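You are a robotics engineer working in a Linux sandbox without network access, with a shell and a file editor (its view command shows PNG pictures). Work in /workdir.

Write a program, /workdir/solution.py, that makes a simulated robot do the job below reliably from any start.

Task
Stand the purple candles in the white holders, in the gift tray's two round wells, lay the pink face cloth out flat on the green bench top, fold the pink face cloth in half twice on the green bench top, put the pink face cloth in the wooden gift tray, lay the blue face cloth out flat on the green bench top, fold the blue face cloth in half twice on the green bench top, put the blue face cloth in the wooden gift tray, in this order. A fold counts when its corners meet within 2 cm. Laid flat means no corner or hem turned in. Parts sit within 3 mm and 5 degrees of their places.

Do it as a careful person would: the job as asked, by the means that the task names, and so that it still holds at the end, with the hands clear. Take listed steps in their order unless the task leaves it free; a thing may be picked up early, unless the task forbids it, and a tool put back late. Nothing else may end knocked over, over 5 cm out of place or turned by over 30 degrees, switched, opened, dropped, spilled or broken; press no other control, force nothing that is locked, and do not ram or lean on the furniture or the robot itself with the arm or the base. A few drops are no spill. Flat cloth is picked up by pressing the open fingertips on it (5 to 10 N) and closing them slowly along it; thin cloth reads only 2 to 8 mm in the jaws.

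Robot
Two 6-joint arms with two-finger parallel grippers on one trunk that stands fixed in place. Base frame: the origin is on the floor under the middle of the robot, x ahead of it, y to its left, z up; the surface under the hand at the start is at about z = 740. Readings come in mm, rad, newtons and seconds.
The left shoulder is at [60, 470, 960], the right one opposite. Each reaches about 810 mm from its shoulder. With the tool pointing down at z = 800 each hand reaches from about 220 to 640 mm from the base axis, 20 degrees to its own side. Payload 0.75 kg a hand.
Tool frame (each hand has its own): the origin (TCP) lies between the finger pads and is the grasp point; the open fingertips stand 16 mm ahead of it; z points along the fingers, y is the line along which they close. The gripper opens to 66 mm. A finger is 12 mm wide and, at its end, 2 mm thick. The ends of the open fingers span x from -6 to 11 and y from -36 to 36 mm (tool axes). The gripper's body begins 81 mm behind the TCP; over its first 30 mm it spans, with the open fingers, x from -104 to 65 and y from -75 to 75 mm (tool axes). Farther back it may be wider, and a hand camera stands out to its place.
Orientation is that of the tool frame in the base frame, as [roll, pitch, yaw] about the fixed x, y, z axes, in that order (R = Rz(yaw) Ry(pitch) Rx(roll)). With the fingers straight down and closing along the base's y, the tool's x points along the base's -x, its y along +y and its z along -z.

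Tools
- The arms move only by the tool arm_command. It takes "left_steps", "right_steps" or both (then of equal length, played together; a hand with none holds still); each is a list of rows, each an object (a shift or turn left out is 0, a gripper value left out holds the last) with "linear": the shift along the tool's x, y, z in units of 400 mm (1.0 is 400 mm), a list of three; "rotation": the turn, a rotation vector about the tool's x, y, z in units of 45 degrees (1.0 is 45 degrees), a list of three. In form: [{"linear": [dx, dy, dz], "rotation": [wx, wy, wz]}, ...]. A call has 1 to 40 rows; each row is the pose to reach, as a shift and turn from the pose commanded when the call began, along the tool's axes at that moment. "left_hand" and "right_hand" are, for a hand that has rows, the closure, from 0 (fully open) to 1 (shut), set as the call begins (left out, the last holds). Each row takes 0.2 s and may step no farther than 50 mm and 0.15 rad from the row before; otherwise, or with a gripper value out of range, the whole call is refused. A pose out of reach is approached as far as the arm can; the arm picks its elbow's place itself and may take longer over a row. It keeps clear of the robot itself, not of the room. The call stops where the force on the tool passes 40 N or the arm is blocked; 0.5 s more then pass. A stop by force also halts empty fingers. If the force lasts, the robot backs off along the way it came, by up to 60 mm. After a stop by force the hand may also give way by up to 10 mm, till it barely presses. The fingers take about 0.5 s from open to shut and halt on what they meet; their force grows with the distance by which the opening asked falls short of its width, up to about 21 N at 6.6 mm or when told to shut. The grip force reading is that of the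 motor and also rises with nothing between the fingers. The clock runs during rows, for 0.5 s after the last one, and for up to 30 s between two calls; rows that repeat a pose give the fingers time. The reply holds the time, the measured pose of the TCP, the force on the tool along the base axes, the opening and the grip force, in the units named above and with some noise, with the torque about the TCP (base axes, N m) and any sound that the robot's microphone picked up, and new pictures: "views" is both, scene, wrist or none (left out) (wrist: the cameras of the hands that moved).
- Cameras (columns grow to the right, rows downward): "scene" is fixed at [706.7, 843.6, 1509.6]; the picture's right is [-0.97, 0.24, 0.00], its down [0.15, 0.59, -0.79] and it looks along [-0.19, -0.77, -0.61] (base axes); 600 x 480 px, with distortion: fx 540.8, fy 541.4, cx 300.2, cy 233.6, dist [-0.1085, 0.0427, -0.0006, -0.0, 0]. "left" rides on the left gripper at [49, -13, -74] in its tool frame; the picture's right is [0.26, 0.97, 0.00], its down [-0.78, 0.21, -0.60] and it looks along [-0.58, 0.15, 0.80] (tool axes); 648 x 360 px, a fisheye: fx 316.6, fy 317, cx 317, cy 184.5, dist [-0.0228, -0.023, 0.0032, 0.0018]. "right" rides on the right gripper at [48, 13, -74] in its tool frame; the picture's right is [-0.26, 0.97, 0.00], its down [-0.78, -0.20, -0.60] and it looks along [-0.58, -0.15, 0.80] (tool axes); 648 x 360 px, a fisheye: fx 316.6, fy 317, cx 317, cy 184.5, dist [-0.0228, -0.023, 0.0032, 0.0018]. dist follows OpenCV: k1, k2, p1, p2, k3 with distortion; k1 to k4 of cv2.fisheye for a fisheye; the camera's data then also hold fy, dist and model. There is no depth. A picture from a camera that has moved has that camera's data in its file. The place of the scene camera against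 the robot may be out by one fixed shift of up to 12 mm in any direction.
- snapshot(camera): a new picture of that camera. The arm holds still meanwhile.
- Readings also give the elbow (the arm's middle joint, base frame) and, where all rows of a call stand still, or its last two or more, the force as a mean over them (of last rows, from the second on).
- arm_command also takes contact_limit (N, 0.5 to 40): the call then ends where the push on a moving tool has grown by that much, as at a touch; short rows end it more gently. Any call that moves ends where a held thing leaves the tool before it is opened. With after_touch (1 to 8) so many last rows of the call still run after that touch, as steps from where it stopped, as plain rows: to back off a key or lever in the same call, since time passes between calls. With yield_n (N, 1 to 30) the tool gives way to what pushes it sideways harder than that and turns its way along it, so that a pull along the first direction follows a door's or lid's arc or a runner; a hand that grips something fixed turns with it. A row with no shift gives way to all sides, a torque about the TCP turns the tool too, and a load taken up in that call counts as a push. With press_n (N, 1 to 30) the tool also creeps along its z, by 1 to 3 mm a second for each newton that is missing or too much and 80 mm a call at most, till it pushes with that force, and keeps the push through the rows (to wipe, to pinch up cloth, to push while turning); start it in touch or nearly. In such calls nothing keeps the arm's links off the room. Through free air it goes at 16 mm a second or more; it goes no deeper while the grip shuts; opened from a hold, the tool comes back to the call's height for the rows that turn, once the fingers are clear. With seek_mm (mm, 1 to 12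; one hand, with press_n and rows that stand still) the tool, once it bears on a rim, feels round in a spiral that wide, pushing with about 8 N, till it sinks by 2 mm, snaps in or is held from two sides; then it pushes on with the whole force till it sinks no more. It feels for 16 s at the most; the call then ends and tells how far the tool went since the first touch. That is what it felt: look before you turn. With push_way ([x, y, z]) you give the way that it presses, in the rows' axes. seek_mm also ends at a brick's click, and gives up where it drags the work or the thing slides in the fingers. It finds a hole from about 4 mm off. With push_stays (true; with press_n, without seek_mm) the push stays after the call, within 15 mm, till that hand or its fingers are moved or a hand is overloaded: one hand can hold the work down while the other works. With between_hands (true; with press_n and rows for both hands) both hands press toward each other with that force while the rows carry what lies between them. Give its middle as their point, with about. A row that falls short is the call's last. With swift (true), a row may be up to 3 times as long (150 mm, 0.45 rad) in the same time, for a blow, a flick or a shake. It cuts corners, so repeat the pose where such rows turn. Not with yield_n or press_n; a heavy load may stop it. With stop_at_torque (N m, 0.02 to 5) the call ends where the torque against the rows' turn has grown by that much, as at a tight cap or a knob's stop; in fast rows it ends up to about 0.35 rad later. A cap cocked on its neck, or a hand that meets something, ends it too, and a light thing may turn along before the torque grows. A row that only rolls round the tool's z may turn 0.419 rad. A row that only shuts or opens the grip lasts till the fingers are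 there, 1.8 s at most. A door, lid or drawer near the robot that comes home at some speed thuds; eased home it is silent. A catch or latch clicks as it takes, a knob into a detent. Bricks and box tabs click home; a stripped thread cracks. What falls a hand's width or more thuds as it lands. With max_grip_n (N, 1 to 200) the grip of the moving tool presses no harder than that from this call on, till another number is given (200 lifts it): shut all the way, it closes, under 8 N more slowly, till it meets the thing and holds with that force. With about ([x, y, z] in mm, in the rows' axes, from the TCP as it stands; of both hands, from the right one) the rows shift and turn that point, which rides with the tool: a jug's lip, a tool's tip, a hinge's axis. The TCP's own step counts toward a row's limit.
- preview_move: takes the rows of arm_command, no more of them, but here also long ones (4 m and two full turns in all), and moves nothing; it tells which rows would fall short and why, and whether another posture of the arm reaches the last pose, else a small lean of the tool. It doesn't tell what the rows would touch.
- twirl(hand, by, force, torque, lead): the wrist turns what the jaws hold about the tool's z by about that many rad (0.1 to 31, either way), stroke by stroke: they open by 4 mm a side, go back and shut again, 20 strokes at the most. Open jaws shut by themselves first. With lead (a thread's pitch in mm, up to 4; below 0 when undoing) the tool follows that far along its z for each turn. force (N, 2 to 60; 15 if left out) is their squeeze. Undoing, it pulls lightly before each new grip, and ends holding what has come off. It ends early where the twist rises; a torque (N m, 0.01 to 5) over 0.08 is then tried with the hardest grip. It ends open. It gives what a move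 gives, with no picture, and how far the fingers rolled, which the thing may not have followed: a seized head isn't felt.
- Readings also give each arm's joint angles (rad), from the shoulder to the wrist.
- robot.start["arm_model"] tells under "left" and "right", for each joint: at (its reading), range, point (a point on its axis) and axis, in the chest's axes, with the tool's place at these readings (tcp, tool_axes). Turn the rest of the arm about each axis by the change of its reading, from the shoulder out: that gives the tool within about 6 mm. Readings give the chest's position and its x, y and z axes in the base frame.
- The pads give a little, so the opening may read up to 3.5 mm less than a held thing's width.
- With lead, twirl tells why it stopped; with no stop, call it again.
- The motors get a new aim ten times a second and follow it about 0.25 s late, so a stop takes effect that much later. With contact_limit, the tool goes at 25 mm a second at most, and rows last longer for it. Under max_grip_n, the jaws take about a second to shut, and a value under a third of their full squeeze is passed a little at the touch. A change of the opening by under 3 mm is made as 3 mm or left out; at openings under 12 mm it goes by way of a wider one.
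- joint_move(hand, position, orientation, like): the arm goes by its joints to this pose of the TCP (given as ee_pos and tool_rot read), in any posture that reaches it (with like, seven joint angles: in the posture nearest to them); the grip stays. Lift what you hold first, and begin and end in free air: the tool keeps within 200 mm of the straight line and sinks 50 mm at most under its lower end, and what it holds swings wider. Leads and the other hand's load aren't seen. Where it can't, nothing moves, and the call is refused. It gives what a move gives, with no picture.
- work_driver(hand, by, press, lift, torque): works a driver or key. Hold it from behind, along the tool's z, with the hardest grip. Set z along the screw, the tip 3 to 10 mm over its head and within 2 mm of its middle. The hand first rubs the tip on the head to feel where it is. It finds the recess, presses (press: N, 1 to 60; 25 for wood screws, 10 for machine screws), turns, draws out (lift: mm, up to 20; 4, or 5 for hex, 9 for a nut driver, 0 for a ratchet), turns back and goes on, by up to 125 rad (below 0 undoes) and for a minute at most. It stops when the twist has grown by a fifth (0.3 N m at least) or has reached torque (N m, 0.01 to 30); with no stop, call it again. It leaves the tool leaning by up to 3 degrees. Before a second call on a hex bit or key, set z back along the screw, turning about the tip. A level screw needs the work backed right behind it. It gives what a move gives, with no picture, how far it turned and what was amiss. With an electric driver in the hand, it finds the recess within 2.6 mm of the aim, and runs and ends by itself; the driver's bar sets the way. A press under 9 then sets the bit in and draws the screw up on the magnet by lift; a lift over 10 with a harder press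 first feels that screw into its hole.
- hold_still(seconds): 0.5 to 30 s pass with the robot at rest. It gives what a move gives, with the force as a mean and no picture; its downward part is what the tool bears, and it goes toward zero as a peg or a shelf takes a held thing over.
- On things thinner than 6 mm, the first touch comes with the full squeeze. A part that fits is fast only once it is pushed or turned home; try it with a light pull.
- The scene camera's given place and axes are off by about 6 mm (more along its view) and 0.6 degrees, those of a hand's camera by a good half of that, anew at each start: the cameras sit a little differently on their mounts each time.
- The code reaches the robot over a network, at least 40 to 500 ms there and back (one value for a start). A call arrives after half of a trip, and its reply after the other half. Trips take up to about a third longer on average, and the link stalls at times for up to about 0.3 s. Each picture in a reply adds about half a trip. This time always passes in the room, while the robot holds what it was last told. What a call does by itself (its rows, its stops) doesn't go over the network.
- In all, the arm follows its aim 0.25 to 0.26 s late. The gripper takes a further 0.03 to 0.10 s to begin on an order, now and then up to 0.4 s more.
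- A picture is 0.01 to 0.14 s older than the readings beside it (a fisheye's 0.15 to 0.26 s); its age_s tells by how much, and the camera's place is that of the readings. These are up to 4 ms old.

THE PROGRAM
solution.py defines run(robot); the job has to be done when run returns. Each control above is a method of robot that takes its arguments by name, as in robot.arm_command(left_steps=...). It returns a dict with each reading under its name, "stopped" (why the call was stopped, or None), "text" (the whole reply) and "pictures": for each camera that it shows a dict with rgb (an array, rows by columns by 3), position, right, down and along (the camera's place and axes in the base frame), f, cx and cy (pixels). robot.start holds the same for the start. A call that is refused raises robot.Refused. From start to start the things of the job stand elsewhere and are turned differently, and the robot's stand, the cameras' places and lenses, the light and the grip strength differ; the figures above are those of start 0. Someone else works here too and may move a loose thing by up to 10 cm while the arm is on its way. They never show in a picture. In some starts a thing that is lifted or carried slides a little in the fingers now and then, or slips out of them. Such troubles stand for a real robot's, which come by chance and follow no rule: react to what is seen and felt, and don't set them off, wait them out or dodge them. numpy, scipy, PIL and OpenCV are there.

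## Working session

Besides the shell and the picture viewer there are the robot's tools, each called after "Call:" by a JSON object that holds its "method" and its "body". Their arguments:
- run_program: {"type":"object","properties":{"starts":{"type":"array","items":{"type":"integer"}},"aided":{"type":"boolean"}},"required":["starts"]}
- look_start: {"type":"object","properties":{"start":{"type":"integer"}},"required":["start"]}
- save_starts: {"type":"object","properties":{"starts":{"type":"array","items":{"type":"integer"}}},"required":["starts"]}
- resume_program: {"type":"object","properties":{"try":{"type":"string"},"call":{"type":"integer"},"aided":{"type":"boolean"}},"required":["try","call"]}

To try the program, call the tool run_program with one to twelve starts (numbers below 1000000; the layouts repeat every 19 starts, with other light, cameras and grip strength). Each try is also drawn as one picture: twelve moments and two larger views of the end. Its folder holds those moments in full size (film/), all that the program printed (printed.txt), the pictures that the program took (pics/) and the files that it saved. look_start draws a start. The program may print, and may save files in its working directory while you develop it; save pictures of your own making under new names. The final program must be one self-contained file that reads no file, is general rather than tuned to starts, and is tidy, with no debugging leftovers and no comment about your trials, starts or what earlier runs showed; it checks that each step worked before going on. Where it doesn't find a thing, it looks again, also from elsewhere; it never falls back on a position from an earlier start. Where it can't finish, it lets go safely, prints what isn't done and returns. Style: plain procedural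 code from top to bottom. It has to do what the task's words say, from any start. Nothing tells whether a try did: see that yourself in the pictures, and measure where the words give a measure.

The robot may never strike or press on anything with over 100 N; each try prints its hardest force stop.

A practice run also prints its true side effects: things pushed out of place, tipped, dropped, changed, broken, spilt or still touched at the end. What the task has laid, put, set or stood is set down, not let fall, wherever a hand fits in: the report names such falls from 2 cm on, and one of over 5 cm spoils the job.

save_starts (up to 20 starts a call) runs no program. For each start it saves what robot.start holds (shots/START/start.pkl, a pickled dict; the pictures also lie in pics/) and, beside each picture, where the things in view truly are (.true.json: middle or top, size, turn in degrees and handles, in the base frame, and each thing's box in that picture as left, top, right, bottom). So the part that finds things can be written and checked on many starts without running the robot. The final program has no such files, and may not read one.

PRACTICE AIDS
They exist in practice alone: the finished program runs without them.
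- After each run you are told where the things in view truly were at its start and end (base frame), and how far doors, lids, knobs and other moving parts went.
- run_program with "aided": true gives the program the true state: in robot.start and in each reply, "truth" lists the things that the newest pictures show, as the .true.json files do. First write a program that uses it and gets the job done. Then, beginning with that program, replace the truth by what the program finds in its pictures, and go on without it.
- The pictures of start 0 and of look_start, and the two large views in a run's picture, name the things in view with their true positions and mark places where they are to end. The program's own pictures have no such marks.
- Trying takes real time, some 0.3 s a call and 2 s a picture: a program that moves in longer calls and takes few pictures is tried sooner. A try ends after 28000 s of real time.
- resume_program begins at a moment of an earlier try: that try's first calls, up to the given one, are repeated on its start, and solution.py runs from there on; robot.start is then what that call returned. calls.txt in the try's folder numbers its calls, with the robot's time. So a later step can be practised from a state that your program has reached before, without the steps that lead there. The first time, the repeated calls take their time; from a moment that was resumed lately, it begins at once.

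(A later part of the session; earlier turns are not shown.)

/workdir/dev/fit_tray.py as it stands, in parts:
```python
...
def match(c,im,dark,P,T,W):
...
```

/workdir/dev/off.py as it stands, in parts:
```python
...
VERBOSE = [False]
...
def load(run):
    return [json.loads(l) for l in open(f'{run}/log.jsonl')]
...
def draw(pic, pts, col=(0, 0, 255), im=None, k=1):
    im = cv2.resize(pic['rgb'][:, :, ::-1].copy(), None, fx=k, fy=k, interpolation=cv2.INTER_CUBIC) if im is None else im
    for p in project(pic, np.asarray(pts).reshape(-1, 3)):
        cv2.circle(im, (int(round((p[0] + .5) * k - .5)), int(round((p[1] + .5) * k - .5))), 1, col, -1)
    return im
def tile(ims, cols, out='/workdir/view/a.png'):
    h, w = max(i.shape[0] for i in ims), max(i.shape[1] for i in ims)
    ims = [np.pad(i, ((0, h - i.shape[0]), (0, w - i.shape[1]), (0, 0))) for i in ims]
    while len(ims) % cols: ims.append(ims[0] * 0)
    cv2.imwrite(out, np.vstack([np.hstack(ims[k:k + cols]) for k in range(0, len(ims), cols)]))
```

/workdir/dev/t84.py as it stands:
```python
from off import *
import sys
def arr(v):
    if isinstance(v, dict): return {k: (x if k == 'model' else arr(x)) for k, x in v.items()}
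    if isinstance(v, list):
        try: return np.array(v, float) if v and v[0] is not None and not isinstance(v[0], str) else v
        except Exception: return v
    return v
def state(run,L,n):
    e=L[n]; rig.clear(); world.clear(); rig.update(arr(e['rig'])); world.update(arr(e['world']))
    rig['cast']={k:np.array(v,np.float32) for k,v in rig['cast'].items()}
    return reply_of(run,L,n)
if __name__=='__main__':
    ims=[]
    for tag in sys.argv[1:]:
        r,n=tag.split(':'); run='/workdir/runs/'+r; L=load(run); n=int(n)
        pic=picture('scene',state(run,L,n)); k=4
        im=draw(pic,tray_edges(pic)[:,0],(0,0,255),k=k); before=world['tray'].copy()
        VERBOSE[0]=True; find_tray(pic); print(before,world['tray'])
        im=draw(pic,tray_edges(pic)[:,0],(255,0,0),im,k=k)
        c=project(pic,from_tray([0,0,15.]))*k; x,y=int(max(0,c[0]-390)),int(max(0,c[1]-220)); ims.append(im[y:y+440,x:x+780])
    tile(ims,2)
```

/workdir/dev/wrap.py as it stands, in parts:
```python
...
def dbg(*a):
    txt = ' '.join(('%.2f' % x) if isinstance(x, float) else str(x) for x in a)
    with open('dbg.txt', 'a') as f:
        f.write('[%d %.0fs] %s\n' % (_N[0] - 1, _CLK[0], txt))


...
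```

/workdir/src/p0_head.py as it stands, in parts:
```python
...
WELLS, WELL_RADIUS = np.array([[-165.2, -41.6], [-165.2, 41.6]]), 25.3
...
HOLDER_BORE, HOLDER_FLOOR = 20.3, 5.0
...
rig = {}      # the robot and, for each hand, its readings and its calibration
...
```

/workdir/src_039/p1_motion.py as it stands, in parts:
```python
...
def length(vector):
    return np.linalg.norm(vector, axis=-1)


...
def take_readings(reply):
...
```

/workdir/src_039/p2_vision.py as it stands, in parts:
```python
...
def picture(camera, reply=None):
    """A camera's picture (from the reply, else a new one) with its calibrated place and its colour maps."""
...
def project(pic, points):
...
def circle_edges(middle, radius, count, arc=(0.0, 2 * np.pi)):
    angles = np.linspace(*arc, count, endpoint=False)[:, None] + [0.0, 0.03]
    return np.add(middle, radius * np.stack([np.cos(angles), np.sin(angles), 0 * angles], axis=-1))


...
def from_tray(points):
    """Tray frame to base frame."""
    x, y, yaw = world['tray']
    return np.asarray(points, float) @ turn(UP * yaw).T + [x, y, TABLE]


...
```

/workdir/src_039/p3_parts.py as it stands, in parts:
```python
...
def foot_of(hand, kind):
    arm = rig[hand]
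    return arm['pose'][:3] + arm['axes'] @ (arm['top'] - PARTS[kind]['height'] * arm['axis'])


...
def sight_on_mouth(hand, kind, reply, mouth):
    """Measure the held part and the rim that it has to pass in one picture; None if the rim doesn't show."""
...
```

View /workdir/view/a.png

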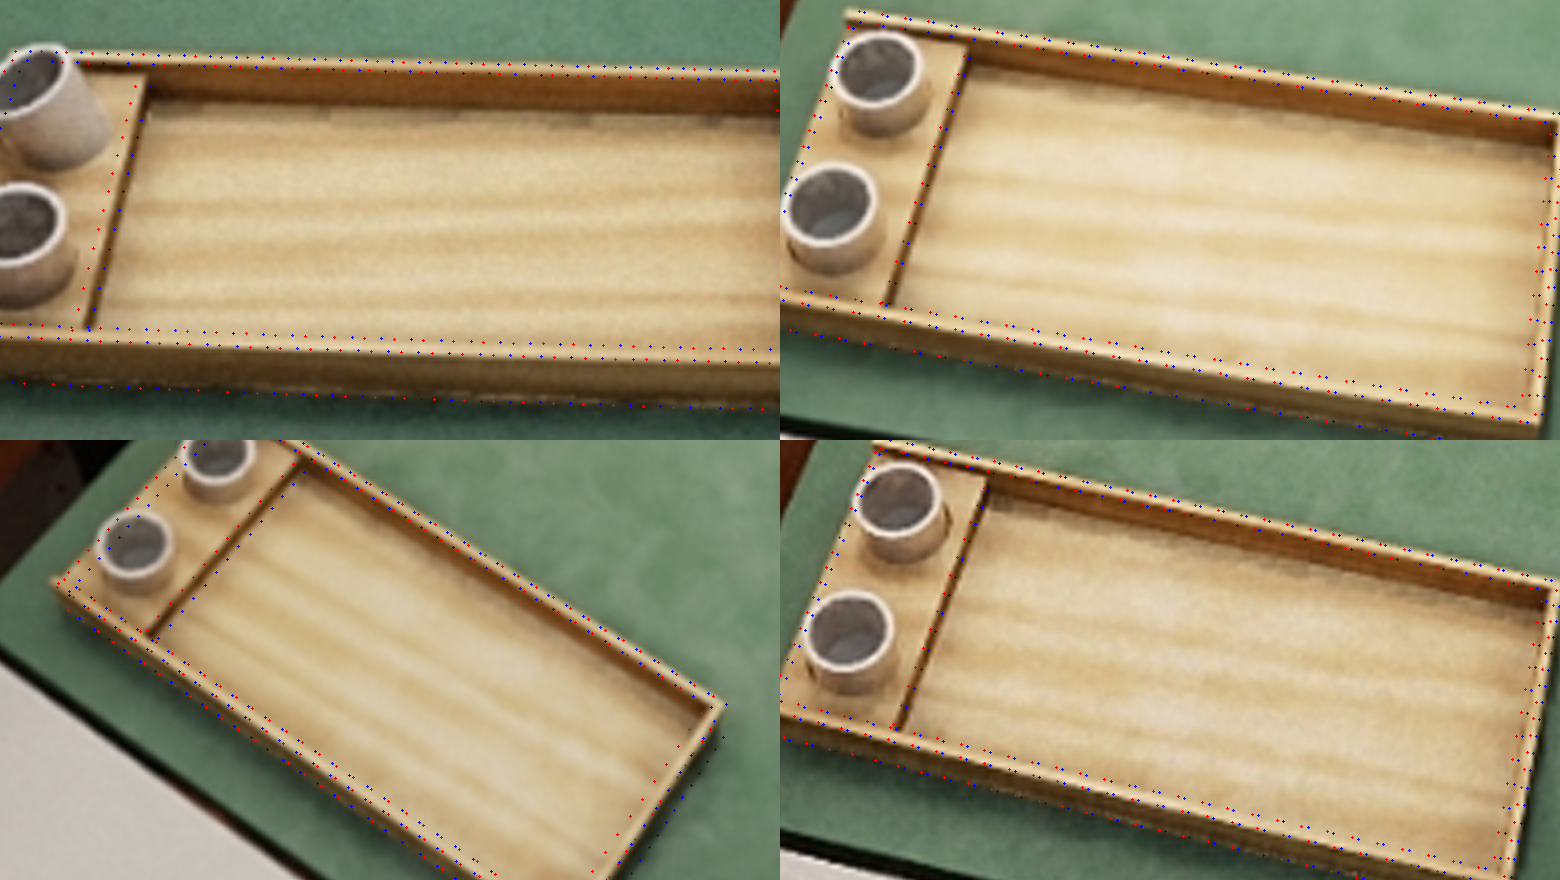

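```bash
cd /workdir; python3 - <<'E'
import json
L=[json.loads(l) for l in open('runs/039_start209/log.jsonl')]
for i in list(range(36,47))+[56,62,63,64,65,66,67,92,93,100,129]:
    e=L[i]
    t=[(x['name'][:12],x.get('centre'),x.get('tilt')) for x in e.get('truth') or [] if ('tray' in x['name'] or 'holder' in x['name']) and x.get('centre')]
    print(i,t, e.get('right_ee_pos'), e.get('right_width'), e.get('right_wrist_force'))
E
python3 - <<'E'
import json,glob
for r in sorted(glob.glob('/workdir/runs/03[6-9]_*')):
    try: L=[json.loads(l) for l in open(r+'/log.jsonl')]
    except: continue
    last=None
    for e in L:
        t=[(x['name'][:1],x.get('centre'),x.get('tilt')) for x in e.get('truth') or [] if ('votive' in x['name']) and x.get('centre')]
        if len(t)==4: last=t
    if last: print(r[-12:], [(n,c[2],t) for n,c,t in last])
E
```

```text
36 [('white votive', [325.0, -248.0, 860.0], 1), ('white votive', [328.0, -332.0, 769.0], 0), ('wooden gift ', [493.0, -290.0, 757.0], 0)] [330.3, -254.2, 876.1] 47.7 [8.3, 6.4, -2.7]
37 [('white votive', [330.0, -246.0, 803.0], 1), ('white votive', [328.0, -332.0, 769.0], 0), ('wooden gift ', [493.0, -290.0, 757.0], 0)] [335.0, -252.4, 819.1] 47.7 [1.6, 0.9, 4.0]
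38 [('white votive', [328.0, -249.0, 798.0], 0), ('white votive', [328.0, -332.0, 769.0], 0), ('wooden gift ', [493.0, -290.0, 757.0], 0)] [333.5, -255.1, 814.5] 47.7 [1.5, 2.4, 3.0]
39 [('white votive', [330.0, -251.0, 797.0], 1), ('white votive', [328.0, -332.0, 769.0], 0), ('wooden gift ', [493.0, -290.0, 757.0], 0)] [334.9, -257.4, 813.3] 47.7 [-0.7, 0.0, 2.9]
40 [('white votive', [331.0, -251.0, 788.0], 1), ('white votive', [328.0, -332.0, 769.0], 0), ('wooden gift ', [493.0, -290.0, 757.0], 0)] [336.0, -256.6, 803.7] 47.7 [0.1, -0.5, 8.7]
41 [('white votive', [327.0, -248.0, 780.0], 19), ('white votive', [331.0, -331.0, 769.0], 0), ('wooden gift ', [496.0, -290.0, 757.0], 0)] [332.9, -253.6, 792.3] 48.0 [-3.6, 0.8, 12.4]
42 [('white votive', [328.0, -248.0, 778.0], 19), ('white votive', [332.0, -331.0, 769.0], 0), ('wooden gift ', [497.0, -290.0, 757.0], 0)] [335.8, -257.1, 789.0] 65.7 [-0.7, -0.4, 3.5]
43 [('white votive', [328.0, -248.0, 778.0], 19), ('white votive', [332.0, -331.0, 769.0], 0), ('wooden gift ', [497.0, -290.0, 757.0], 0)] [337.3, -256.7, 846.6] 65.7 [0.9, 0.4, -6.3]
44 [('white votive', [328.0, -248.0, 778.0], 19), ('white votive', [332.0, -331.0, 769.0], 0), ('wooden gift ', [497.0, -290.0, 757.0], 0)] [321.4, -258.1, 880.6] 65.7 [7.9, 6.3, -4.0]
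45 [('white votive', [328.0, -248.0, 778.0], 19), ('white votive', [332.0, -331.0, 769.0], 0), ('wooden gift ', [497.0, -290.0, 757.0], 0)] [132.0, -286.5, 1004.9] 65.7 [1.3, -0.7, -6.3]
46 [('white votive', [328.0, -248.0, 778.0], 19), ('white votive', [332.0, -331.0, 769.0], 0), ('wooden gift ', [497.0, -290.0, 757.0], 0)] [376.1, -58.1, 872.5] 65.7 [-8.7, -11.3, -0.6]
56 [('white votive', [328.0, -248.0, 778.0], 19), ('white votive', [332.0, -331.0, 769.0], 0), ('wooden gift ', [497.0, -290.0, 757.0], 0)] [341.7, -336.8, 859.5] 37.2 [1.0, 0.2, 4.6]
62 [('white votive', [328.0, -248.0, 778.0], 19), ('white votive', [332.0, -331.0, 769.0], 0), ('wooden gift ', [497.0, -290.0, 757.0], 0)] [338.2, -335.2, 838.5] 37.2 [1.2, 1.2, 4.0]
63 [('white votive', [328.0, -248.0, 778.0], 19), ('white votive', [332.0, -331.0, 769.0], 1), ('wooden gift ', [497.0, -290.0, 757.0], 0)] [338.8, -335.6, 808.9] 37.2 [3.2, 1.1, 10.7]
64 [('white votive', [328.0, -246.0, 778.0], 19), ('white votive', [332.0, -328.0, 773.0], 12), ('wooden gift ', [497.0, -289.0, 757.0], 0)] [340.1, -338.3, 808.5] 65.7 [0.2, -1.8, 8.6]
65 [('white votive', [328.0, -246.0, 778.0], 19), ('white votive', [332.0, -328.0, 773.0], 12), ('wooden gift ', [497.0, -289.0, 757.0], 0)] [337.5, -335.4, 864.9] 66.0 [-0.9, 0.1, -7.8]
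66 [('white votive', [328.0, -246.0, 778.0], 19), ('white votive', [332.0, -328.0, 773.0], 12), ('wooden gift ', [497.0, -289.0, 757.0], 0)] [322.5, -337.3, 899.1] 66.0 [1.3, -0.1, -6.5]
67 [('white votive', [328.0, -246.0, 778.0], 19), ('white votive', [332.0, -328.0, 773.0], 12), ('wooden gift ', [497.0, -289.0, 757.0], 0)] [135.0, -285.1, 1006.8] 66.0 [-0.2, 0.4, -6.9]
92 [('white votive', [328.0, -246.0, 777.0], 19), ('white votive', [331.0, -330.0, 770.0], 5), ('wooden gift ', [497.0, -289.0, 757.0], 0)] [354.2, -339.3, 863.7] 37.2 [6.6, -4.6, 33.1]
93 [('white votive', [328.0, -246.0, 777.0], 19), ('white votive', [331.0, -331.0, 769.0], 1), ('wooden gift ', [497.0, -289.0, 757.0], 0)] [352.2, -339.8, 858.1] 37.2 [0.0, 0.7, -6.4]
100 [('white votive', [327.0, -246.0, 777.0], 19), ('white votive', [330.0, -330.0, 769.0], 0), ('wooden gift ', [497.0, -289.0, 757.0], 0)] [341.1, -335.7, 856.8] 37.2 [4.2, -0.7, 17.1]
129 [('white votive', [327.0, -245.0, 777.0], 19), ('white votive', [330.0, -330.0, 769.0], 0), ('wooden gift ', [496.0, -289.0, 757.0], 0)] [118.4, -281.5, 1001.0] 66.0 [1.5, 4.9, 1.8]
036_start100 [('w', 769.0, 0), ('p', 785.0, 0), ('w', 769.0, 0), ('p', 785.0, 0)]
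036_start114 [('w', 769.0, 0), ('p', 785.0, 0), ('w', 769.0, 0), ('p', 785.0, 0)]
036_start134 [('w', 769.0, 0), ('p', 785.0, 0), ('w', 769.0, 0), ('p', 785.0, 0)]
036_start138 [('w', 769.0, 0), ('p', 785.0, 0), ('w', 769.0, 0), ('p', 785.0, 0)]
036_start143 [('w', 769.0, 0), ('p', 785.0, 0), ('w', 769.0, 0), ('p', 785.0, 0)]
036_start144 [('w', 769.0, 0), ('p', 785.0, 0), ('w', 769.0, 0), ('p', 785.0, 0)]
036_start146 [('w', 769.0, 0), ('p', 785.0, 0), ('w', 769.0, 0), ('p', 785.0, 0)]
036_start164 [('w', 769.0, 0), ('p', 785.0, 0), ('w', 769.0, 0), ('p', 785.0, 0)]
036_start176 [('w', 769.0, 0), ('p', 785.0, 0), ('w', 769.0, 0), ('p', 785.0, 0)]
/036_start20 [('w', 769.0, 0), ('p', 785.0, 0), ('w', 769.0, 0), ('p', 785.0, 0)]
/036_start35 [('w', 769.0, 0), ('p', 785.0, 0), ('w', 769.0, 0), ('p', 785.0, 0)]
/036_start36 [('w', 769.0, 0), ('p', 785.0, 0), ('w', 769.0, 0), ('p', 785.0, 0)]
/037_start21 [('w', 769.0, 0), ('p', 785.0, 0), ('w', 769.0, 0), ('p', 785.0, 0)]
/037_start22 [('w', 769.0, 0), ('p', 785.0, 0), ('w', 769.0, 0), ('p', 785.0, 0)]
/037_start23 [('w', 769.0, 0), ('p', 785.0, 0), ('w', 769.0, 0), ('p', 785.0, 0)]
/037_start24 [('w', 769.0, 0), ('p', 785.0, 0), ('w', 769.0, 0), ('p', 785.0, 0)]
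/037_start25 [('w', 769.0, 0), ('p', 785.0, 0), ('w', 769.0, 0), ('p', 785.0, 0)]
/037_start26 [('w', 769.0, 0), ('p', 785.0, 0), ('w', 769.0, 0), ('p', 785.0, 0)]
/037_start27 [('w', 769.0, 0), ('p', 785.0, 0), ('w', 769.0, 0), ('p', 785.0, 0)]
/037_start28 [('w', 769.0, 0), ('p', 785.0, 0), ('w', 769.0, 0), ('p', 785.0, 0)]
/037_start29 [('w', 769.0, 0), ('p', 785.0, 0), ('w', 769.0, 0), ('p', 785.0, 0)]
/037_start30 [('w', 764.0, 0), ('p', 774.0, 0), ('w', 764.0, 0), ('p', 774.0, 0)]
/037_start31 [('w', 769.0, 0), ('p', 785.0, 0), ('w', 769.0, 0), ('p', 785.0, 0)]
/037_start33 [('w', 769.0, 0), ('p', 785.0, 0), ('w', 769.0, 0), ('p', 785.0, 0)]
/038_start25 [('w', 769.0, 0), ('p', 785.0, 0), ('w', 769.0, 0), ('p', 785.0, 0)]
/038_start30 [('w', 769.0, 0), ('p', 785.0, 0), ('w', 769.0, 0), ('p', 785.0, 0)]
/038_start32 [('w', 769.0, 0), ('p', 785.0, 0), ('w', 769.0, 0), ('p', 785.0, 0)]
/038_start34 [('w', 769.0, 0), ('p', 785.0, 0), ('w', 769.0, 0), ('p', 785.0, 0)]
/038_start35 [('w', 769.0, 0), ('p', 785.0, 0), ('w', 769.0, 0), ('p', 785.0, 0)]
/038_start36 [('w', 769.0, 0), ('p', 785.0, 0), ('w', 769.0, 0), ('p', 785.0, 0)]
/038_start37 [('w', 769.0, 0), ('p', 785.0, 0), ('w', 769.0, 0), ('p', 785.0, 0)]
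/038_start38 [('w', 769.0, 0), ('p', 785.0, 0), ('w', 769.0, 0), ('p', 785.0, 0)]
/038_start39 [('w', 769.0, 0), ('p', 785.0, 0), ('w', 769.0, 0), ('p', 785.0, 0)]
/038_start40 [('w', 769.0, 0), ('p', 785.0, 0), ('w', 769.0, 0), ('p', 785.0, 0)]
/038_start42 [('w', 769.0, 0), ('p', 785.0, 0), ('w', 769.0, 0), ('p', 785.0, 0)]
/038_start50 [('w', 769.0, 0), ('p', 785.0, 0), ('w', 769.0, 0), ('p', 785.0, 0)]
039_start200 [('w', 769.0, 0), ('p', 785.0, 0), ('w', 769.0, 0), ('p', 785.0, 0)]
039_start201 [('w', 769.0, 0), ('p', 785.0, 0), ('w', 769.0, 0), ('p', 785.0, 0)]
039_start202 [('w', 769.0, 0), ('p', 785.0, 0), ('w', 769.0, 0), ('p', 785.0, 0)]
039_start203 [('w', 769.0, 0), ('p', 785.0, 0), ('w', 769.0, 0), ('p', 785.0, 0)]
039_start204 [('w', 769.0, 0), ('p', 785.0, 0), ('w', 769.0, 0), ('p', 785.0, 0)]
039_start205 [('w', 769.0, 0), ('p', 785.0, 0), ('w', 769.0, 0), ('p', 785.0, 0)]
039_start206 [('w', 769.0, 0), ('p', 785.0, 0), ('w', 769.0, 0), ('p', 785.0, 0)]
039_start207 [('w', 769.0, 0), ('p', 785.0, 0), ('w', 769.0, 0), ('p', 785.0, 0)]
039_start208 [('w', 769.0, 0), ('p', 785.0, 0), ('w', 769.0, 0), ('p', 785.0, 0)]
039_start209 [('w', 769.0, 0), ('p', 774.0, 0), ('w', 769.0, 0), ('p', 785.0, 0)]
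039_start210 [('w', 769.0, 0), ('p', 785.0, 0), ('w', 769.0, 0), ('p', 785.0, 0)]
039_start211 [('w', 769.0, 0), ('p', 785.0, 0), ('w', 769.0, 0), ('p', 785.0, 0)]
```

```bash
cd /workdir; grep -E "^\[(3[678]|4[0-4]) " runs/039_start209/dbg.txt | cut -c1-150; python3 - <<'E'
import json,glob,re,numpy as np
np.set_printoptions(precision=1,suppress=True,linewidth=200)
rows=[];seat=[]
for r in sorted(glob.glob('/workdir/runs/03[6-9]_*')):
    try: L=[json.loads(l) for l in open(r+'/log.jsonl')]
    except: continue
    kind=None
    for l in open(r+'/dbg.txt'):
        m=re.match(r'\[(\d+) \d+s\] (.*)',l)
        if not m: continue
        n,t=int(m[1]),m[2]
        if t.startswith('stand'): kind=t.split()[1]
        if t.startswith('in [') or t.startswith('down ['):
            v=np.array(re.findall(r'-?\d+\.?\d*',t),float)
            T=[x for x in L[n].get('truth') or [] if kind in x['name'] and x.get('centre')]
            p=np.array(L[n]['right_ee_pos'])
            if not T: continue
            T=min(T,key=lambda x:np.linalg.norm(np.array(x['centre'])-p))
            z=T['centre'][2]-(24 if kind=='holder' else 34.5)-(764 if kind=='holder' else 793)
            rows.append((kind,t[:2],v[2],z,T['tilt'],r[-12:],n))
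        if t.startswith('seated holder'): seat.append(np.array(re.findall(r'-?\d+\.?\d*',t),float))
for kind in('holder','candle'):
  for w in('in','do'):
    R=[x for x in rows if x[0]==kind and x[1]==w and '209' not in x[5]]
    e=np.array([x[2]-x[3] for x in R]); z=np.array([x[3] for x in R]); ti=np.array([x[4] for x in R])
    print(kind,w,len(R),'est-true',np.percentile(e,[0,5,50,95,100]),'true',np.percentile(z,[0,5,50,95,100]),'tilt',np.sort(ti)[-8:])
S=np.array(seat); print(len(S)); print(S[np.argsort(S[:,0])][:14]); print(np.percentile(np.abs(S),[50,95,100],axis=0))
E
```

```text
[37 79s] held holder 54 1 [ 2.1 -0.3 -6.7] [-0.  -0.5] top [ 332.  -248.3  825.7] [-0.4 -0.3]
[37 79s] quiet sight 38 [0.  0.  0.1] [ 0.6 -0.3  0.3]
[37 79s] mouth [34, 34] [-0.1 -0.1  0. ] foot [ 1.8  2.7 13.4]
[38 81s] held holder 53 1 [ 1.9 -0.4 -7. ] [-0.2 -0.7] top [ 330.3 -250.8  821.1] [ 0.2 -0.1]
[38 81s] quiet sight 33 [-0.4 -0.   0.1] [ 2.  -2.3  3.3]
[38 81s] mouth [0, 0] [0. 0. 0.] foot [-2.   2.4  5.8]
[40 84s] held holder 48 1 [ 2.4 -0.2 -7. ] [-0.1 -0.7] top [ 330.1 -249.8  806.9] [-0.3  0.3]
[40 84s] in [ 0.3  0.4 -5.1]
[41 86s] down [ -2.9   3.6 -16.5]
[43 89s] quiet sight 72 [ 0.1  0.3 -0.3] [ 4.7  3.8 -3.5]
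[43 89s] seated holder 16 [ 0.8  2.3 -0. ] [-2.5 -0.1 -2.8]
[44 91s] quiet sight 102 [-0.1 -0.4  0.1] [-2.4 -0.8 -2.3]
[44 91s] seated holder 24 [ 0.   4.6 -0. ] [-2.1 -0.3 -5.2]
holder in 110 est-true [-5.6 -3.9  0.7  2.7 20.3] true [-19.   -9.   -7.   -1.5   1. ] tilt [ 3  3  4  4  5 16 27 28]
holder do 94 est-true [-5.4 -4.   0.6  2.2  3.9] true [-19. -19. -17. -11.  -8.] tilt [2 2 2 3 3 3 3 3]
candle in 127 est-true [-4.  -3.3 -2.  -0.1  2.6] true [-9.5 -6.5 -3.5 -0.5 10.5] tilt [2 2 2 3 3 4 4 5]
candle do 95 est-true [-6.4 -3.4 -2.1  0.1  2.1] true [-36.5 -35.8 -34.5 -29.2  -5.5] tilt [3 3 3 3 3 3 3 8]
96
[[13.   1.3  0.1  0.  -1.   0.7  1.8]
 [16.   0.8  2.3 -0.  -2.5 -0.1 -2.8]
 [24.   0.   4.6 -0.  -2.1 -0.3 -5.2]
 [37.  -1.8  0.7  0.   0.5 -0.2  2.1]
 [38.  -1.9  0.3  0.   0.8  0.7  1.6]
 [39.  -0.6 -0.7  0.  -0.   1.7  0. ]
 [41.  -0.   2.   0.  -2.5 -1.   1.8]
 [41.  -1.9  0.8  0.  -0.7 -0.2  2.1]
 [41.  -0.8 -1.4  0.  -0.1 -0.5  1.1]
 [42.  -1.1  0.1  0.   0.9  0.9  1.4]
 [42.   0.1 -0.1  0.  -1.  -0.   2.1]
 [43.  -0.5  1.6  0.  -0.9 -0.   3.4]
 [43.   0.3  2.4  0.   0.8  0.9  2. ]
 [44.  -1.1 -0.4 -0.   0.9  0.6 -0.1]]
[[50.   0.8  0.4  0.   0.9  0.6  1.5]
 [61.2  1.8  1.6  0.   2.5  1.5  2.7]
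 [69.   2.   4.6  0.   3.2  2.2  5.2]]
```

```bash
cd /workdir; python3 - <<'E'
import json,glob,re,numpy as np
for r in sorted(glob.glob('/workdir/runs/03[6-9]_*')):
    try: L=[json.loads(l) for l in open(r+'/log.jsonl')]
    except: continue
    kind=None
    for l in open(r+'/dbg.txt'):
        m=re.match(r'\[(\d+) \d+s\] (.*)',l)
        if not m: continue
        n,t=int(m[1]),m[2]
        if t.startswith('stand'): kind=t.split()[1]
        if (t.startswith('in [') or t.startswith('down [')) and '209' not in r:
            T=[x for x in L[n].get('truth') or [] if kind in x['name'] and x.get('centre')]
            p=np.array(L[n]['right_ee_pos'])
            if not T: continue
            T=min(T,key=lambda x:np.linalg.norm(np.array(x['centre'])-p))
            if T['tilt']>=5: print(r[-12:],n,kind,t,T['centre'],T['tilt'])
E
grep -v quiet runs/039_start207/dbg.txt | sed -n 1,140p | grep -E "stand|in \[|down|seated|STOP" | cut -c1-110
```

```text
036_start138 105 candle in [ 4.5  1.  -3.9] [331.0, -248.0, 826.0] 5
036_start138 106 candle down [  3.3   2.3 -11.9] [330.0, -247.0, 822.0] 8
/037_start30 26 holder in [ 0.5 -0.5  5.3] [333.0, -335.0, 785.0] 16
/037_start30 34 holder in [ 0.5 -0.6  1.2] [338.0, -336.0, 786.0] 27
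/037_start30 39 holder in [-3.8 -0.3  2.6] [340.0, -336.0, 787.0] 28
039_start205 53 holder in [-0.8 -1.3 -5.5] [326.0, -249.0, 782.0] 5
[8 24s] stand holder 0 right [424.9 -69.3] 0.83 0.00
[21 47s] in [ 0.7 -0.5 -7.2]
[22 48s] down [ -0.4   0.4 -16.5]
[24 52s] seated holder 57 [-1.9 -0.5  0. ] [-0.6  0.6  0.2]
[25 56s] stand holder 1 left [316.9  70.7] -1.00 0.25
[35 72s] STOPPED stopped in row 4 (left hand): the force on the tool changed by as much as was asked; the comm
[38 78s] stand holder 1 right [314.9  24.7] 1.09 0.00
[50 100s] in [-0.8 -2.1 -8.2]
[51 101s] down [  0.2   0.7 -16.9]
[53 105s] seated holder 47 [-0.1  0.6  0. ] [-2.7  0.2  1.1]
[54 109s] stand candle 0 left [394.9 124.7] -0.80 0.25
[65 127s] STOPPED stopped in row 4 (left hand): the force on the tool changed by as much as was asked; the com
[68 133s] stand candle 0 right [332.9  26.7] 1.07 0.00
[71 142s] stand candle 0 left [402.9  56.7] -0.88 0.25
[81 159s] STOPPED stopped in row 5 (left hand): the force on the tool changed by as much as was asked; the com
[84 165s] stand candle 0 right [374.9  -5.3] 0.98 0.00
[97 189s] in [-1.5 -0.  -7.9]
[98 190s] down [  0.2   0.1 -36. ]
[100 194s] seated candle 0.79
[101 197s] stand candle 1 right [514.9  42.7] 0.84 0.55
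[112 216s] STOPPED stopped in row 3 (right hand): the force on the tool changed by as much as was asked; the c
[115 223s] stand candle 1 right [416.9 -39.3] 0.88 0.00
[129 250s] STOPPED stopped in row 5 (right hand): the force on the tool changed by as much as was asked; the c
[132 256s] stand candle 1 right [418.9 -39.3] 0.88 0.00
[145 279s] STOPPED stopped in row 4 (right hand): the force on the tool changed by as much as was asked; the c
[145 279s] in [ 0.9  2.9 -2.5]
[152 289s] STOPPED stopped in row 3 (right hand): the force on the tool changed by as much as was asked; the c
[152 289s] in [ 1.   1.7 -2. ]
[157 298s] STOPPED stopped in row 4 (right hand): the force on the tool changed by as much as was asked; the c
[157 298s] in [ 3.3  0.1 -1.3]
[164 310s] STOPPED stopped in row 6 (right hand): the force on the tool changed by as much as was asked; the c
[167 317s] stand candle 1 right [420.9 -39.3] 0.87 0.00
[182 345s] STOPPED stopped in row 6 (right hand): the force on the tool changed by as much as was asked; the c
[185 351s] stand candle 1 right [424.9 -39.3] 0.87 0.00
```

```bash
cd /workdir; grep -E "^\[(1[2-9][0-9]|2[0-4][0-9]) " runs/039_start207/dbg.txt | grep -v -E "quiet (holder|candle)|parts|tray|foot \[.*\]$^" | cut -c1-130 | head -120
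```

```text
[121 234s] held candle 53 1 [ 3.1 -1.8 -8.8] [-0.7 -1. ] top [418.2 -40.3 814.6] [1.8 0.7]
[124 239s] held candle 38 1 [ 2.5 -0.9 -8.7] [-0.7 -1.1] top [ 329.2 -252.4  870.7] [0.4 0.1]
[124 239s] quiet sight 63 [-0.2  0.2 -0.2] [ 2.3  0.9 -0.3]
[124 239s] mouth [13, 10] [ 0.3 -0.1 -0. ] foot [-3.7 -3.1 16.1]
[125 242s] held candle 38 1 [ 2.1 -0.9 -9. ] [-1.  -0.9] top [ 331.8 -249.6  864.6] [0.  0.2]
[125 242s] quiet sight 59 [-0.  -0.2  0. ] [-0.6  0.8  0. ]
[125 242s] mouth [9, 8] [ 0.5 -0.3  0. ] foot [ 1.7 -0.1  9.5]
[129 250s] STOPPED stopped in row 5 (right hand): the force on the tool changed by as much as was asked; the commanded pose now l
[132 256s] stand candle 1 right [418.9 -39.3] 0.88 0.00
[134 262s] pick right candle expected [418.9 -39.3] seen [416.9 -40.3] [419.6 -39.5 795.8] 78
[138 267s] held candle 45 1 [  2.9  -1.8 -10. ] [-0.9 -0.6] top [419.5 -39.9 816.3] [1.6 0.9]
[141 272s] held candle 42 1 [ 2.6 -1.  -9.8] [-1.1 -0.7] top [ 330.3 -250.6  869.3] [0.2 0. ]
[141 272s] quiet sight 68 [-0.2  0.1 -0.2] [ 1.9  1.2 -0.6]
[141 272s] mouth [14, 16] [0.5 0.9 0. ] foot [-2.2 -2.4 14.9]
[142 274s] held candle 50 1 [ 2.5 -0.9 -9.9] [-1.2 -0.7] top [ 329.8 -247.6  865.6] [-0.   0.1]
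[142 274s] quiet sight 63 [-0.1 -0.3 -0. ] [ 0.3  1.  -0.5]
[142 274s] mouth [10, 10] [ 0.4 -0.  -0. ] foot [-1.6  0.7 11.1]
[143 276s] foot [ 0.6 -1.1  3.7]
[144 277s] foot [-0.5 -0.1  3.3]
[145 279s] STOPPED stopped in row 4 (right hand): the force on the tool changed by as much as was asked; the commanded pose now l
[145 279s] held candle 45 1 [ 2.4 -0.6 -9.9] [-1.3 -0.6] top [ 331.  -246.8  852.5] [-0.4 -0.4]
[145 279s] in [ 0.9  2.9 -2.5]
[147 282s] held candle 46 1 [ 2.4 -0.5 -9.5] [-1.1 -0.5] top [ 332.8 -250.9  870.7] [0.1 0.1]
[147 282s] quiet sight 67 [-0.2  0.1  0. ] [-1.4 -0.6 -0.6]
[147 282s] mouth [14, 9] [ 0.6 -0.   0. ] foot [ 3.2 -0.9 16.3]
[148 284s] held candle 51 1 [ 2.1 -0.8 -9.7] [-1.3 -0.6] top [ 330.8 -248.4  864. ] [-0.1 -0. ]
[148 284s] quiet sight 57 [-0.  -0.1  0.2] [ 1.  -0.8 -0.3]
[148 284s] mouth [8, 11] [ 0.4  0.1 -0. ] foot [-1.8  1.6  9.3]
[149 285s] foot [-1.6  0.5  3.4]
[150 287s] foot [ 2.  -0.1  4.1]
[151 288s] foot [-0.7 -0.1  2.9]
[152 289s] STOPPED stopped in row 3 (right hand): the force on the tool changed by as much as was asked; the commanded pose now l
[152 289s] held candle 51 1 [ 2.3 -0.6 -9.8] [-1.4 -0.6] top [ 331.8 -248.   853. ] [-0.3 -0.4]
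[152 289s] in [ 1.   1.7 -2. ]
[154 292s] held candle 52 1 [  2.2  -0.7 -10. ] [-1.3 -0.5] top [ 331.8 -249.6  870.5] [-0.2  0.2]
[154 292s] quiet sight 66 [-0.1 -0.1  0.1] [-0.9  0.4 -0.6]
[154 292s] mouth [15, 13] [ 0.5  0.1 -0. ] foot [ 1.2 -0.9 16.2]
[155 294s] held candle 52 1 [ 2.4 -0.5 -9.9] [-1.2 -0.7] top [ 331.7 -249.1  864.1] [ 0.2 -0.1]
[155 294s] quiet sight 54 [ 0.1 -0.  -0.1] [ 0.2 -0.1  0.1]
[155 294s] mouth [10, 10] [0.2 0.2 0. ] foot [-0.7 -0.   9.1]
[156 296s] foot [0.4 0.8 3.3]
[157 298s] STOPPED stopped in row 4 (right hand): the force on the tool changed by as much as was asked; the commanded pose now l
[157 298s] held candle 46 1 [ 2.6 -0.6 -9.9] [-1.2 -0.7] top [ 334.1 -249.5  853.7] [-0.8 -0.4]
[157 298s] in [ 3.3  0.1 -1.3]
[159 300s] held candle 49 1 [ 2.6 -0.8 -9.9] [-1.1 -0.6] top [ 332.  -248.4  870. ] [0.3 0.1]
[159 300s] quiet sight 63 [-0. -0.  0.] [-0.3  0.2 -0.2]
[159 300s] mouth [11, 13] [ 0.1 -2.1 -0. ] foot [ 0.2  2.6 15.2]
[160 302s] held candle 45 1 [  2.3  -0.5 -10. ] [-1.3 -0.6] top [ 332.5 -248.8  864.6] [ 0.3 -0. ]
[160 302s] quiet sight 55 [-0.1  0.   0. ] [0.4 0.1 0.3]
[160 302s] mouth [12, 12] [-0.  -0.5  0. ] foot [0.3 0.8 9.3]
[164 310s] STOPPED stopped in row 6 (right hand): the force on the tool changed by as much as was asked; the commanded pose now l
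[167 317s] stand candle 1 right [420.9 -39.3] 0.87 0.00
[169 323s] pick right candle expected [420.9 -39.3] seen [419.9 -41.3] [421.4 -39.7 795.7] 65
[174 330s] held candle 43 1 [  1.6  -1.7 -14. ] [-0.7 -0.7] top [423.3 -42.2 820.9] [1.8 0.4]
[177 335s] held candle 47 1 [  1.3  -0.6 -13.4] [-0.8 -0.6] top [ 330.4 -247.6  870.3] [-0.   0.2]
[177 335s] quiet sight 58 [-0.  -0.1 -0. ] [ 2.2  0.2 -0.9]
[177 335s] mouth [8, 9] [ 0.4 -0.7 -0. ] foot [-2.3  3.  16.1]
[178 337s] held candle 43 1 [  1.3  -0.8 -13.7] [-0.9 -0.3] top [ 330.5 -250.3  863.3] [0.  0.2]
[178 337s] quiet sight 49 [-0.2 -0.1 -0. ] [-0.8  0.4 -0.8]
[178 337s] mouth [7, 9] [ 0.6 -1.  -0. ] foot [0.6 0.6 9.1]
[182 345s] STOPPED stopped in row 6 (right hand): the force on the tool changed by as much as was asked; the commanded pose now l
[185 351s] stand candle 1 right [424.9 -39.3] 0.87 0.00
[187 358s] pick right candle expected [424.9 -39.3] seen [422.9 -42.3] [425.3 -40.7 795.7] 68
[192 364s] held candle 45 2 [  1.7  -1.7 -11.4] [-1.2 -0.8] top [426.9 -43.7 819.5] [2.1 0.6]
[195 370s] held candle 46 1 [  1.5  -0.9 -11.6] [-1.1 -1.1] top [ 330.7 -251.   870. ] [-0.3 -0.1]
[195 370s] quiet sight 64 [-0.3 -0.1  0. ] [ 2.1  0.5 -0.9]
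[195 370s] mouth [6, 9] [-0.1 -1.4 -0. ] foot [-1.   0.5 16. ]
[196 372s] held candle 46 1 [  1.2  -1.1 -11.2] [-1.  -1.1] top [ 330.3 -249.5  863.5] [-0.1 -0.3]
[196 372s] quiet sight 57 [-0.  -0.1 -0. ] [-0.3  0.3 -0.8]
[196 372s] mouth [12, 11] [0.6 0.2 0. ] foot [0.  0.7 9.3]
[200 380s] STOPPED stopped in row 5 (right hand): the force on the tool changed by as much as was asked; the commanded pose now l
[203 386s] stand candle 1 right [428.9 -45.3] 0.86 0.00
[205 392s] pick right candle expected [428.9 -45.3] seen [427.9 -46.3] [430.  -44.4 795.7] 75
[209 398s] held candle 42 1 [ 4.5 -1.8 -8.3] [-1.3 -0.8] top [428.6 -46.2 817.6] [1.6 0.6]
[212 403s] held candle 42 1 [ 4.  -0.8 -3.6] [-1.1 -0.8] top [ 329.9 -250.   866.3] [-0.3 -0.2]
[212 403s] quiet sight 66 [-0.2 -0.1  0. ] [ 1.7  0.4 -1.7]
[212 403s] mouth [9, 13] [ 0.8 -0.9 -0. ] foot [-2.4  1.  13. ]
[213 405s] held candle 37 1 [ 4.3 -1.  -3.7] [-1.1 -0.7] top [ 329.9 -250.9  864. ] [-0.2  0.2]
[213 405s] quiet sight 65 [-0.2 -0.2 -0. ] [-0.5  0.5 -0.5]
[213 405s] mouth [10, 9] [ 0.1 -0.5  0. ] foot [ 0.4 -0.7  9.5]
[217 413s] STOPPED stopped in row 6 (right hand): the force on the tool changed by as much as was asked; the commanded pose now l
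[220 420s] stand candle 1 right [428.9 -45.3] 0.86 0.00
[222 425s] pick right candle expected [428.9 -45.3] seen [427.9 -46.3] [430.4 -44.9 795.9] 72
[226 431s] held candle 47 1 [ 3.9 -1.7 -9.2] [-0.6 -0.5] top [429.9 -46.6 817.5] [1.6 0.5]
[229 436s] held candle 42 1 [ 3.7 -0.8 -9.3] [-1.  -0.5] top [ 328.8 -250.5  872.8] [0.1 0. ]
[229 436s] quiet sight 66 [-0.2 -0.1 -0. ] [ 1.6  0.4 -1.1]
[229 436s] mouth [7, 7] [ 0.4 -0.7 -0. ] foot [-3.4  0.2 19. ]
[230 438s] held candle 42 1 [ 3.6 -0.8 -9.1] [-0.8 -0.5] top [ 330.5 -250.   862.1] [0.  0.1]
[230 438s] quiet sight 51 [-0.1 -0.1 -0. ] [-0.7  0.4 -1.2]
[230 438s] mouth [8, 17] [-0.5 -1.3 -0. ] foot [1.6 1.3 8.3]
[231 440s] foot [1.3 1.2 4.5]
[232 441s] foot [-0.6 -0.8  1.8]
[233 443s] held candle 36 1 [  4.1  -0.7 -10.3] [-1.5 -2. ] top [ 328.  -250.6  850.5] [ 0.8 -1.6]
[233 443s] in [-2.3  2.7 -4.5]
[234 445s] down [  1.7   2.9 -33. ]
[236 449s] quiet sight 92 [-0.1  0.  -0. ] [0.9 0.2 0.7]
[236 449s] seated candle 0.90
[236 449s] CANDLES DONE
[237 452s] TRUTH folds 0 pink 367,346,3 315,248,3 373,248,24 450,346,3 sides [111, 58, 125, 83] spread 166 open 0.39 top 56
[237 452s] SHAPE 0 [174.5 170.3] misfit 25 area 0.40 [370.2 279.6] False
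[237 452s] PLAN 0.78 {'left': (array([445.9, 346.3]), 17.0)}
[238 457s] quiet sight left [445.9 346.3] [3. 0.] 0.96
[239 459s] quiet sight left [448.9 346.3] [ 1. -2.] 0.96
[242 465s] pinched left [450.7 323.3 755.9  -1.2  -0.1  -0. ] z 0.5 [ 0.1 -5.6  2.7] B W 3.80
[247 481s] TRUTH folds 0 pink 382,148,3 399,-5,15 468,182,3 383,342,3 sides [154, 199, 181, 194] spread 347 open 0.61 top 38
[247 481s] SHAPE 0 [151.9 291.7] misfit 43 area 0.58 [374.7 175.9] False
[247 481s] PLAN 1.05 {'left': (array([468.3, 187.4]), 17.0), 'right': (array([399. ,   7.5]), 17.0)}
[248 486s] quiet sight left [468.3 187.4] [ 0. -6.] 0.96
[248 486s] quiet sight right [399.    7.5] [ 7. -9.] 0.94
[249 488s] quiet sight left [468.3 181.4] [ 1. -1.] 0.96
[249 488s] quiet sight right [406.   -1.5] [0. 0.] 0.96
```

```bash
cd /workdir/dev; cat > t85.py <<'E'
from t84 import *
ims=[]
for tag in sys.argv[1:]:
    r,n=tag.split(':'); run='/workdir/runs/'+r; L=load(run); n=int(n)
    reply=state(run,L,n); take_readings(reply); VERBOSE[0]=True
    kind='candle' if rig['right']['width']<42 else 'holder'
    w=min(WELLS,key=lambda w:length(from_tray(np.r_[w,0])[:2]-rig['right']['pose'][:2]))
    mouth=from_tray(np.r_[w,53. if kind=='candle' else 24.]); sight_on_mouth('right',kind,reply,mouth)
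    pic=picture('right',reply); k=4
    pic['rgb']=np.clip(255*(pic['rgb']/255.)**0.7,0,255).astype(np.uint8)
    im=draw(pic,np.concatenate([circle_edges(mouth,q,70)[:,0] for q in ((HOLDER_BORE,24.1) if kind=='candle' else (WELL_RADIUS,))]),(0,0,255),k=k)
    c=project(pic,mouth)*k; x,y=int(max(0,c[0]-260)),int(max(0,c[1]-220)); ims.append(im[y:y+400,x:x+520])
    print([(x['name'][:6],x['centre']) for x in L[n]['truth'] if 'votive' in x['name']], mouth, foot_of('right',kind))
tile(ims,3)
E
python3 t85.py 039_start207:124 039_start207:125 039_start207:178 039_start207:229 039_start209:37 039_start209:38
```

```text
held candle 38 1 [ 2.48 -0.9  -8.66] [-0.72 -1.07] top [ 329.2  -252.44  870.75] [0.4  0.08]
quiet sight 63 [-0.25  0.16 -0.2 ] [ 2.33  0.95 -0.33]
mouth [13, 10] [ 0.33 -0.1  -0.  ] foot [-3.75 -3.07 16.05]
[('white ', [327.0, -248.0, 769.0]), ('purple', [328.0, -332.0, 785.0]), ('white ', [328.0, -332.0, 769.0]), ('purple', [327.0, -251.0, 847.0])] [ 330.01 -250.1   793.  ] [ 326.59 -253.27  809.05]
held candle 38 1 [ 2.1  -0.9  -9.02] [-1.03 -0.89] top [ 331.81 -249.56  864.58] [0.03 0.16]
quiet sight 59 [-0.04 -0.18  0.04] [-0.61  0.82  0.04]
mouth [9, 8] [ 0.53 -0.32  0.  ] foot [ 1.67 -0.1   9.55]
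[('white ', [327.0, -248.0, 769.0]), ('purple', [328.0, -332.0, 785.0]), ('white ', [328.0, -332.0, 769.0]), ('purple', [332.0, -247.0, 840.0])] [ 330.01 -250.1   793.  ] [ 332.22 -250.51  802.55]
held candle 43 1 [  1.3   -0.83 -13.67] [-0.89 -0.32] top [ 330.46 -250.34  863.28] [0.01 0.18]
quiet sight 49 [-0.22 -0.12 -0.03] [-0.85  0.37 -0.79]
mouth [7, 9] [ 0.61 -1.02 -0.  ] foot [0.58 0.59 9.06]
[('white ', [328.0, -247.0, 769.0]), ('purple', [328.0, -332.0, 785.0]), ('white ', [328.0, -332.0, 769.0]), ('purple', [330.0, -249.0, 838.0])] [ 330.   -250.29  793.  ] [ 331.19 -250.72  802.06]
held candle 42 1 [ 3.75 -0.83 -9.28] [-0.97 -0.46] top [ 328.81 -250.5   872.84] [0.13 0.01]
quiet sight 66 [-0.2  -0.12 -0.04] [ 1.62  0.39 -1.14]
mouth [7, 7] [ 0.36 -0.67 -0.  ] foot [-3.4   0.24 18.99]
[('white ', [328.0, -247.0, 769.0]), ('purple', [328.0, -332.0, 785.0]), ('white ', [328.0, -332.0, 769.0]), ('purple', [327.0, -249.0, 849.0])] [ 329.99 -250.29  793.  ] [ 326.95 -250.72  811.99]
held holder 54 1 [ 2.07 -0.28 -6.68] [-0.02 -0.53] top [ 332.04 -248.35  825.74] [-0.35 -0.26]
quiet sight 38 [0.   0.   0.11] [ 0.55 -0.29  0.3 ]
mouth [34, 34] [-0.11 -0.13  0.  ] foot [ 1.77  2.69 13.44]
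[('white ', [330.0, -246.0, 803.0]), ('purple', [387.0, 139.0, 774.0]), ('white ', [328.0, -332.0, 769.0]), ('purple', [367.0, -56.0, 774.0])] [ 330.12 -250.39  764.  ] [ 331.78 -247.83  777.44]
held holder 53 1 [ 1.87 -0.36 -7.01] [-0.24 -0.73] top [ 330.25 -250.79  821.1 ] [ 0.23 -0.06]
quiet sight 33 [-0.38 -0.05  0.06] [ 2.02 -2.29  3.32]
mouth [0, 0] [0. 0. 0.] foot [-2.1   2.24  5.8 ]
[('white ', [328.0, -249.0, 798.0]), ('purple', [387.0, 139.0, 774.0]), ('white ', [328.0, -332.0, 769.0]), ('purple', [367.0, -56.0, 774.0])] [ 330.12 -250.39  764.  ] [ 328.03 -248.15  769.8 ]
```

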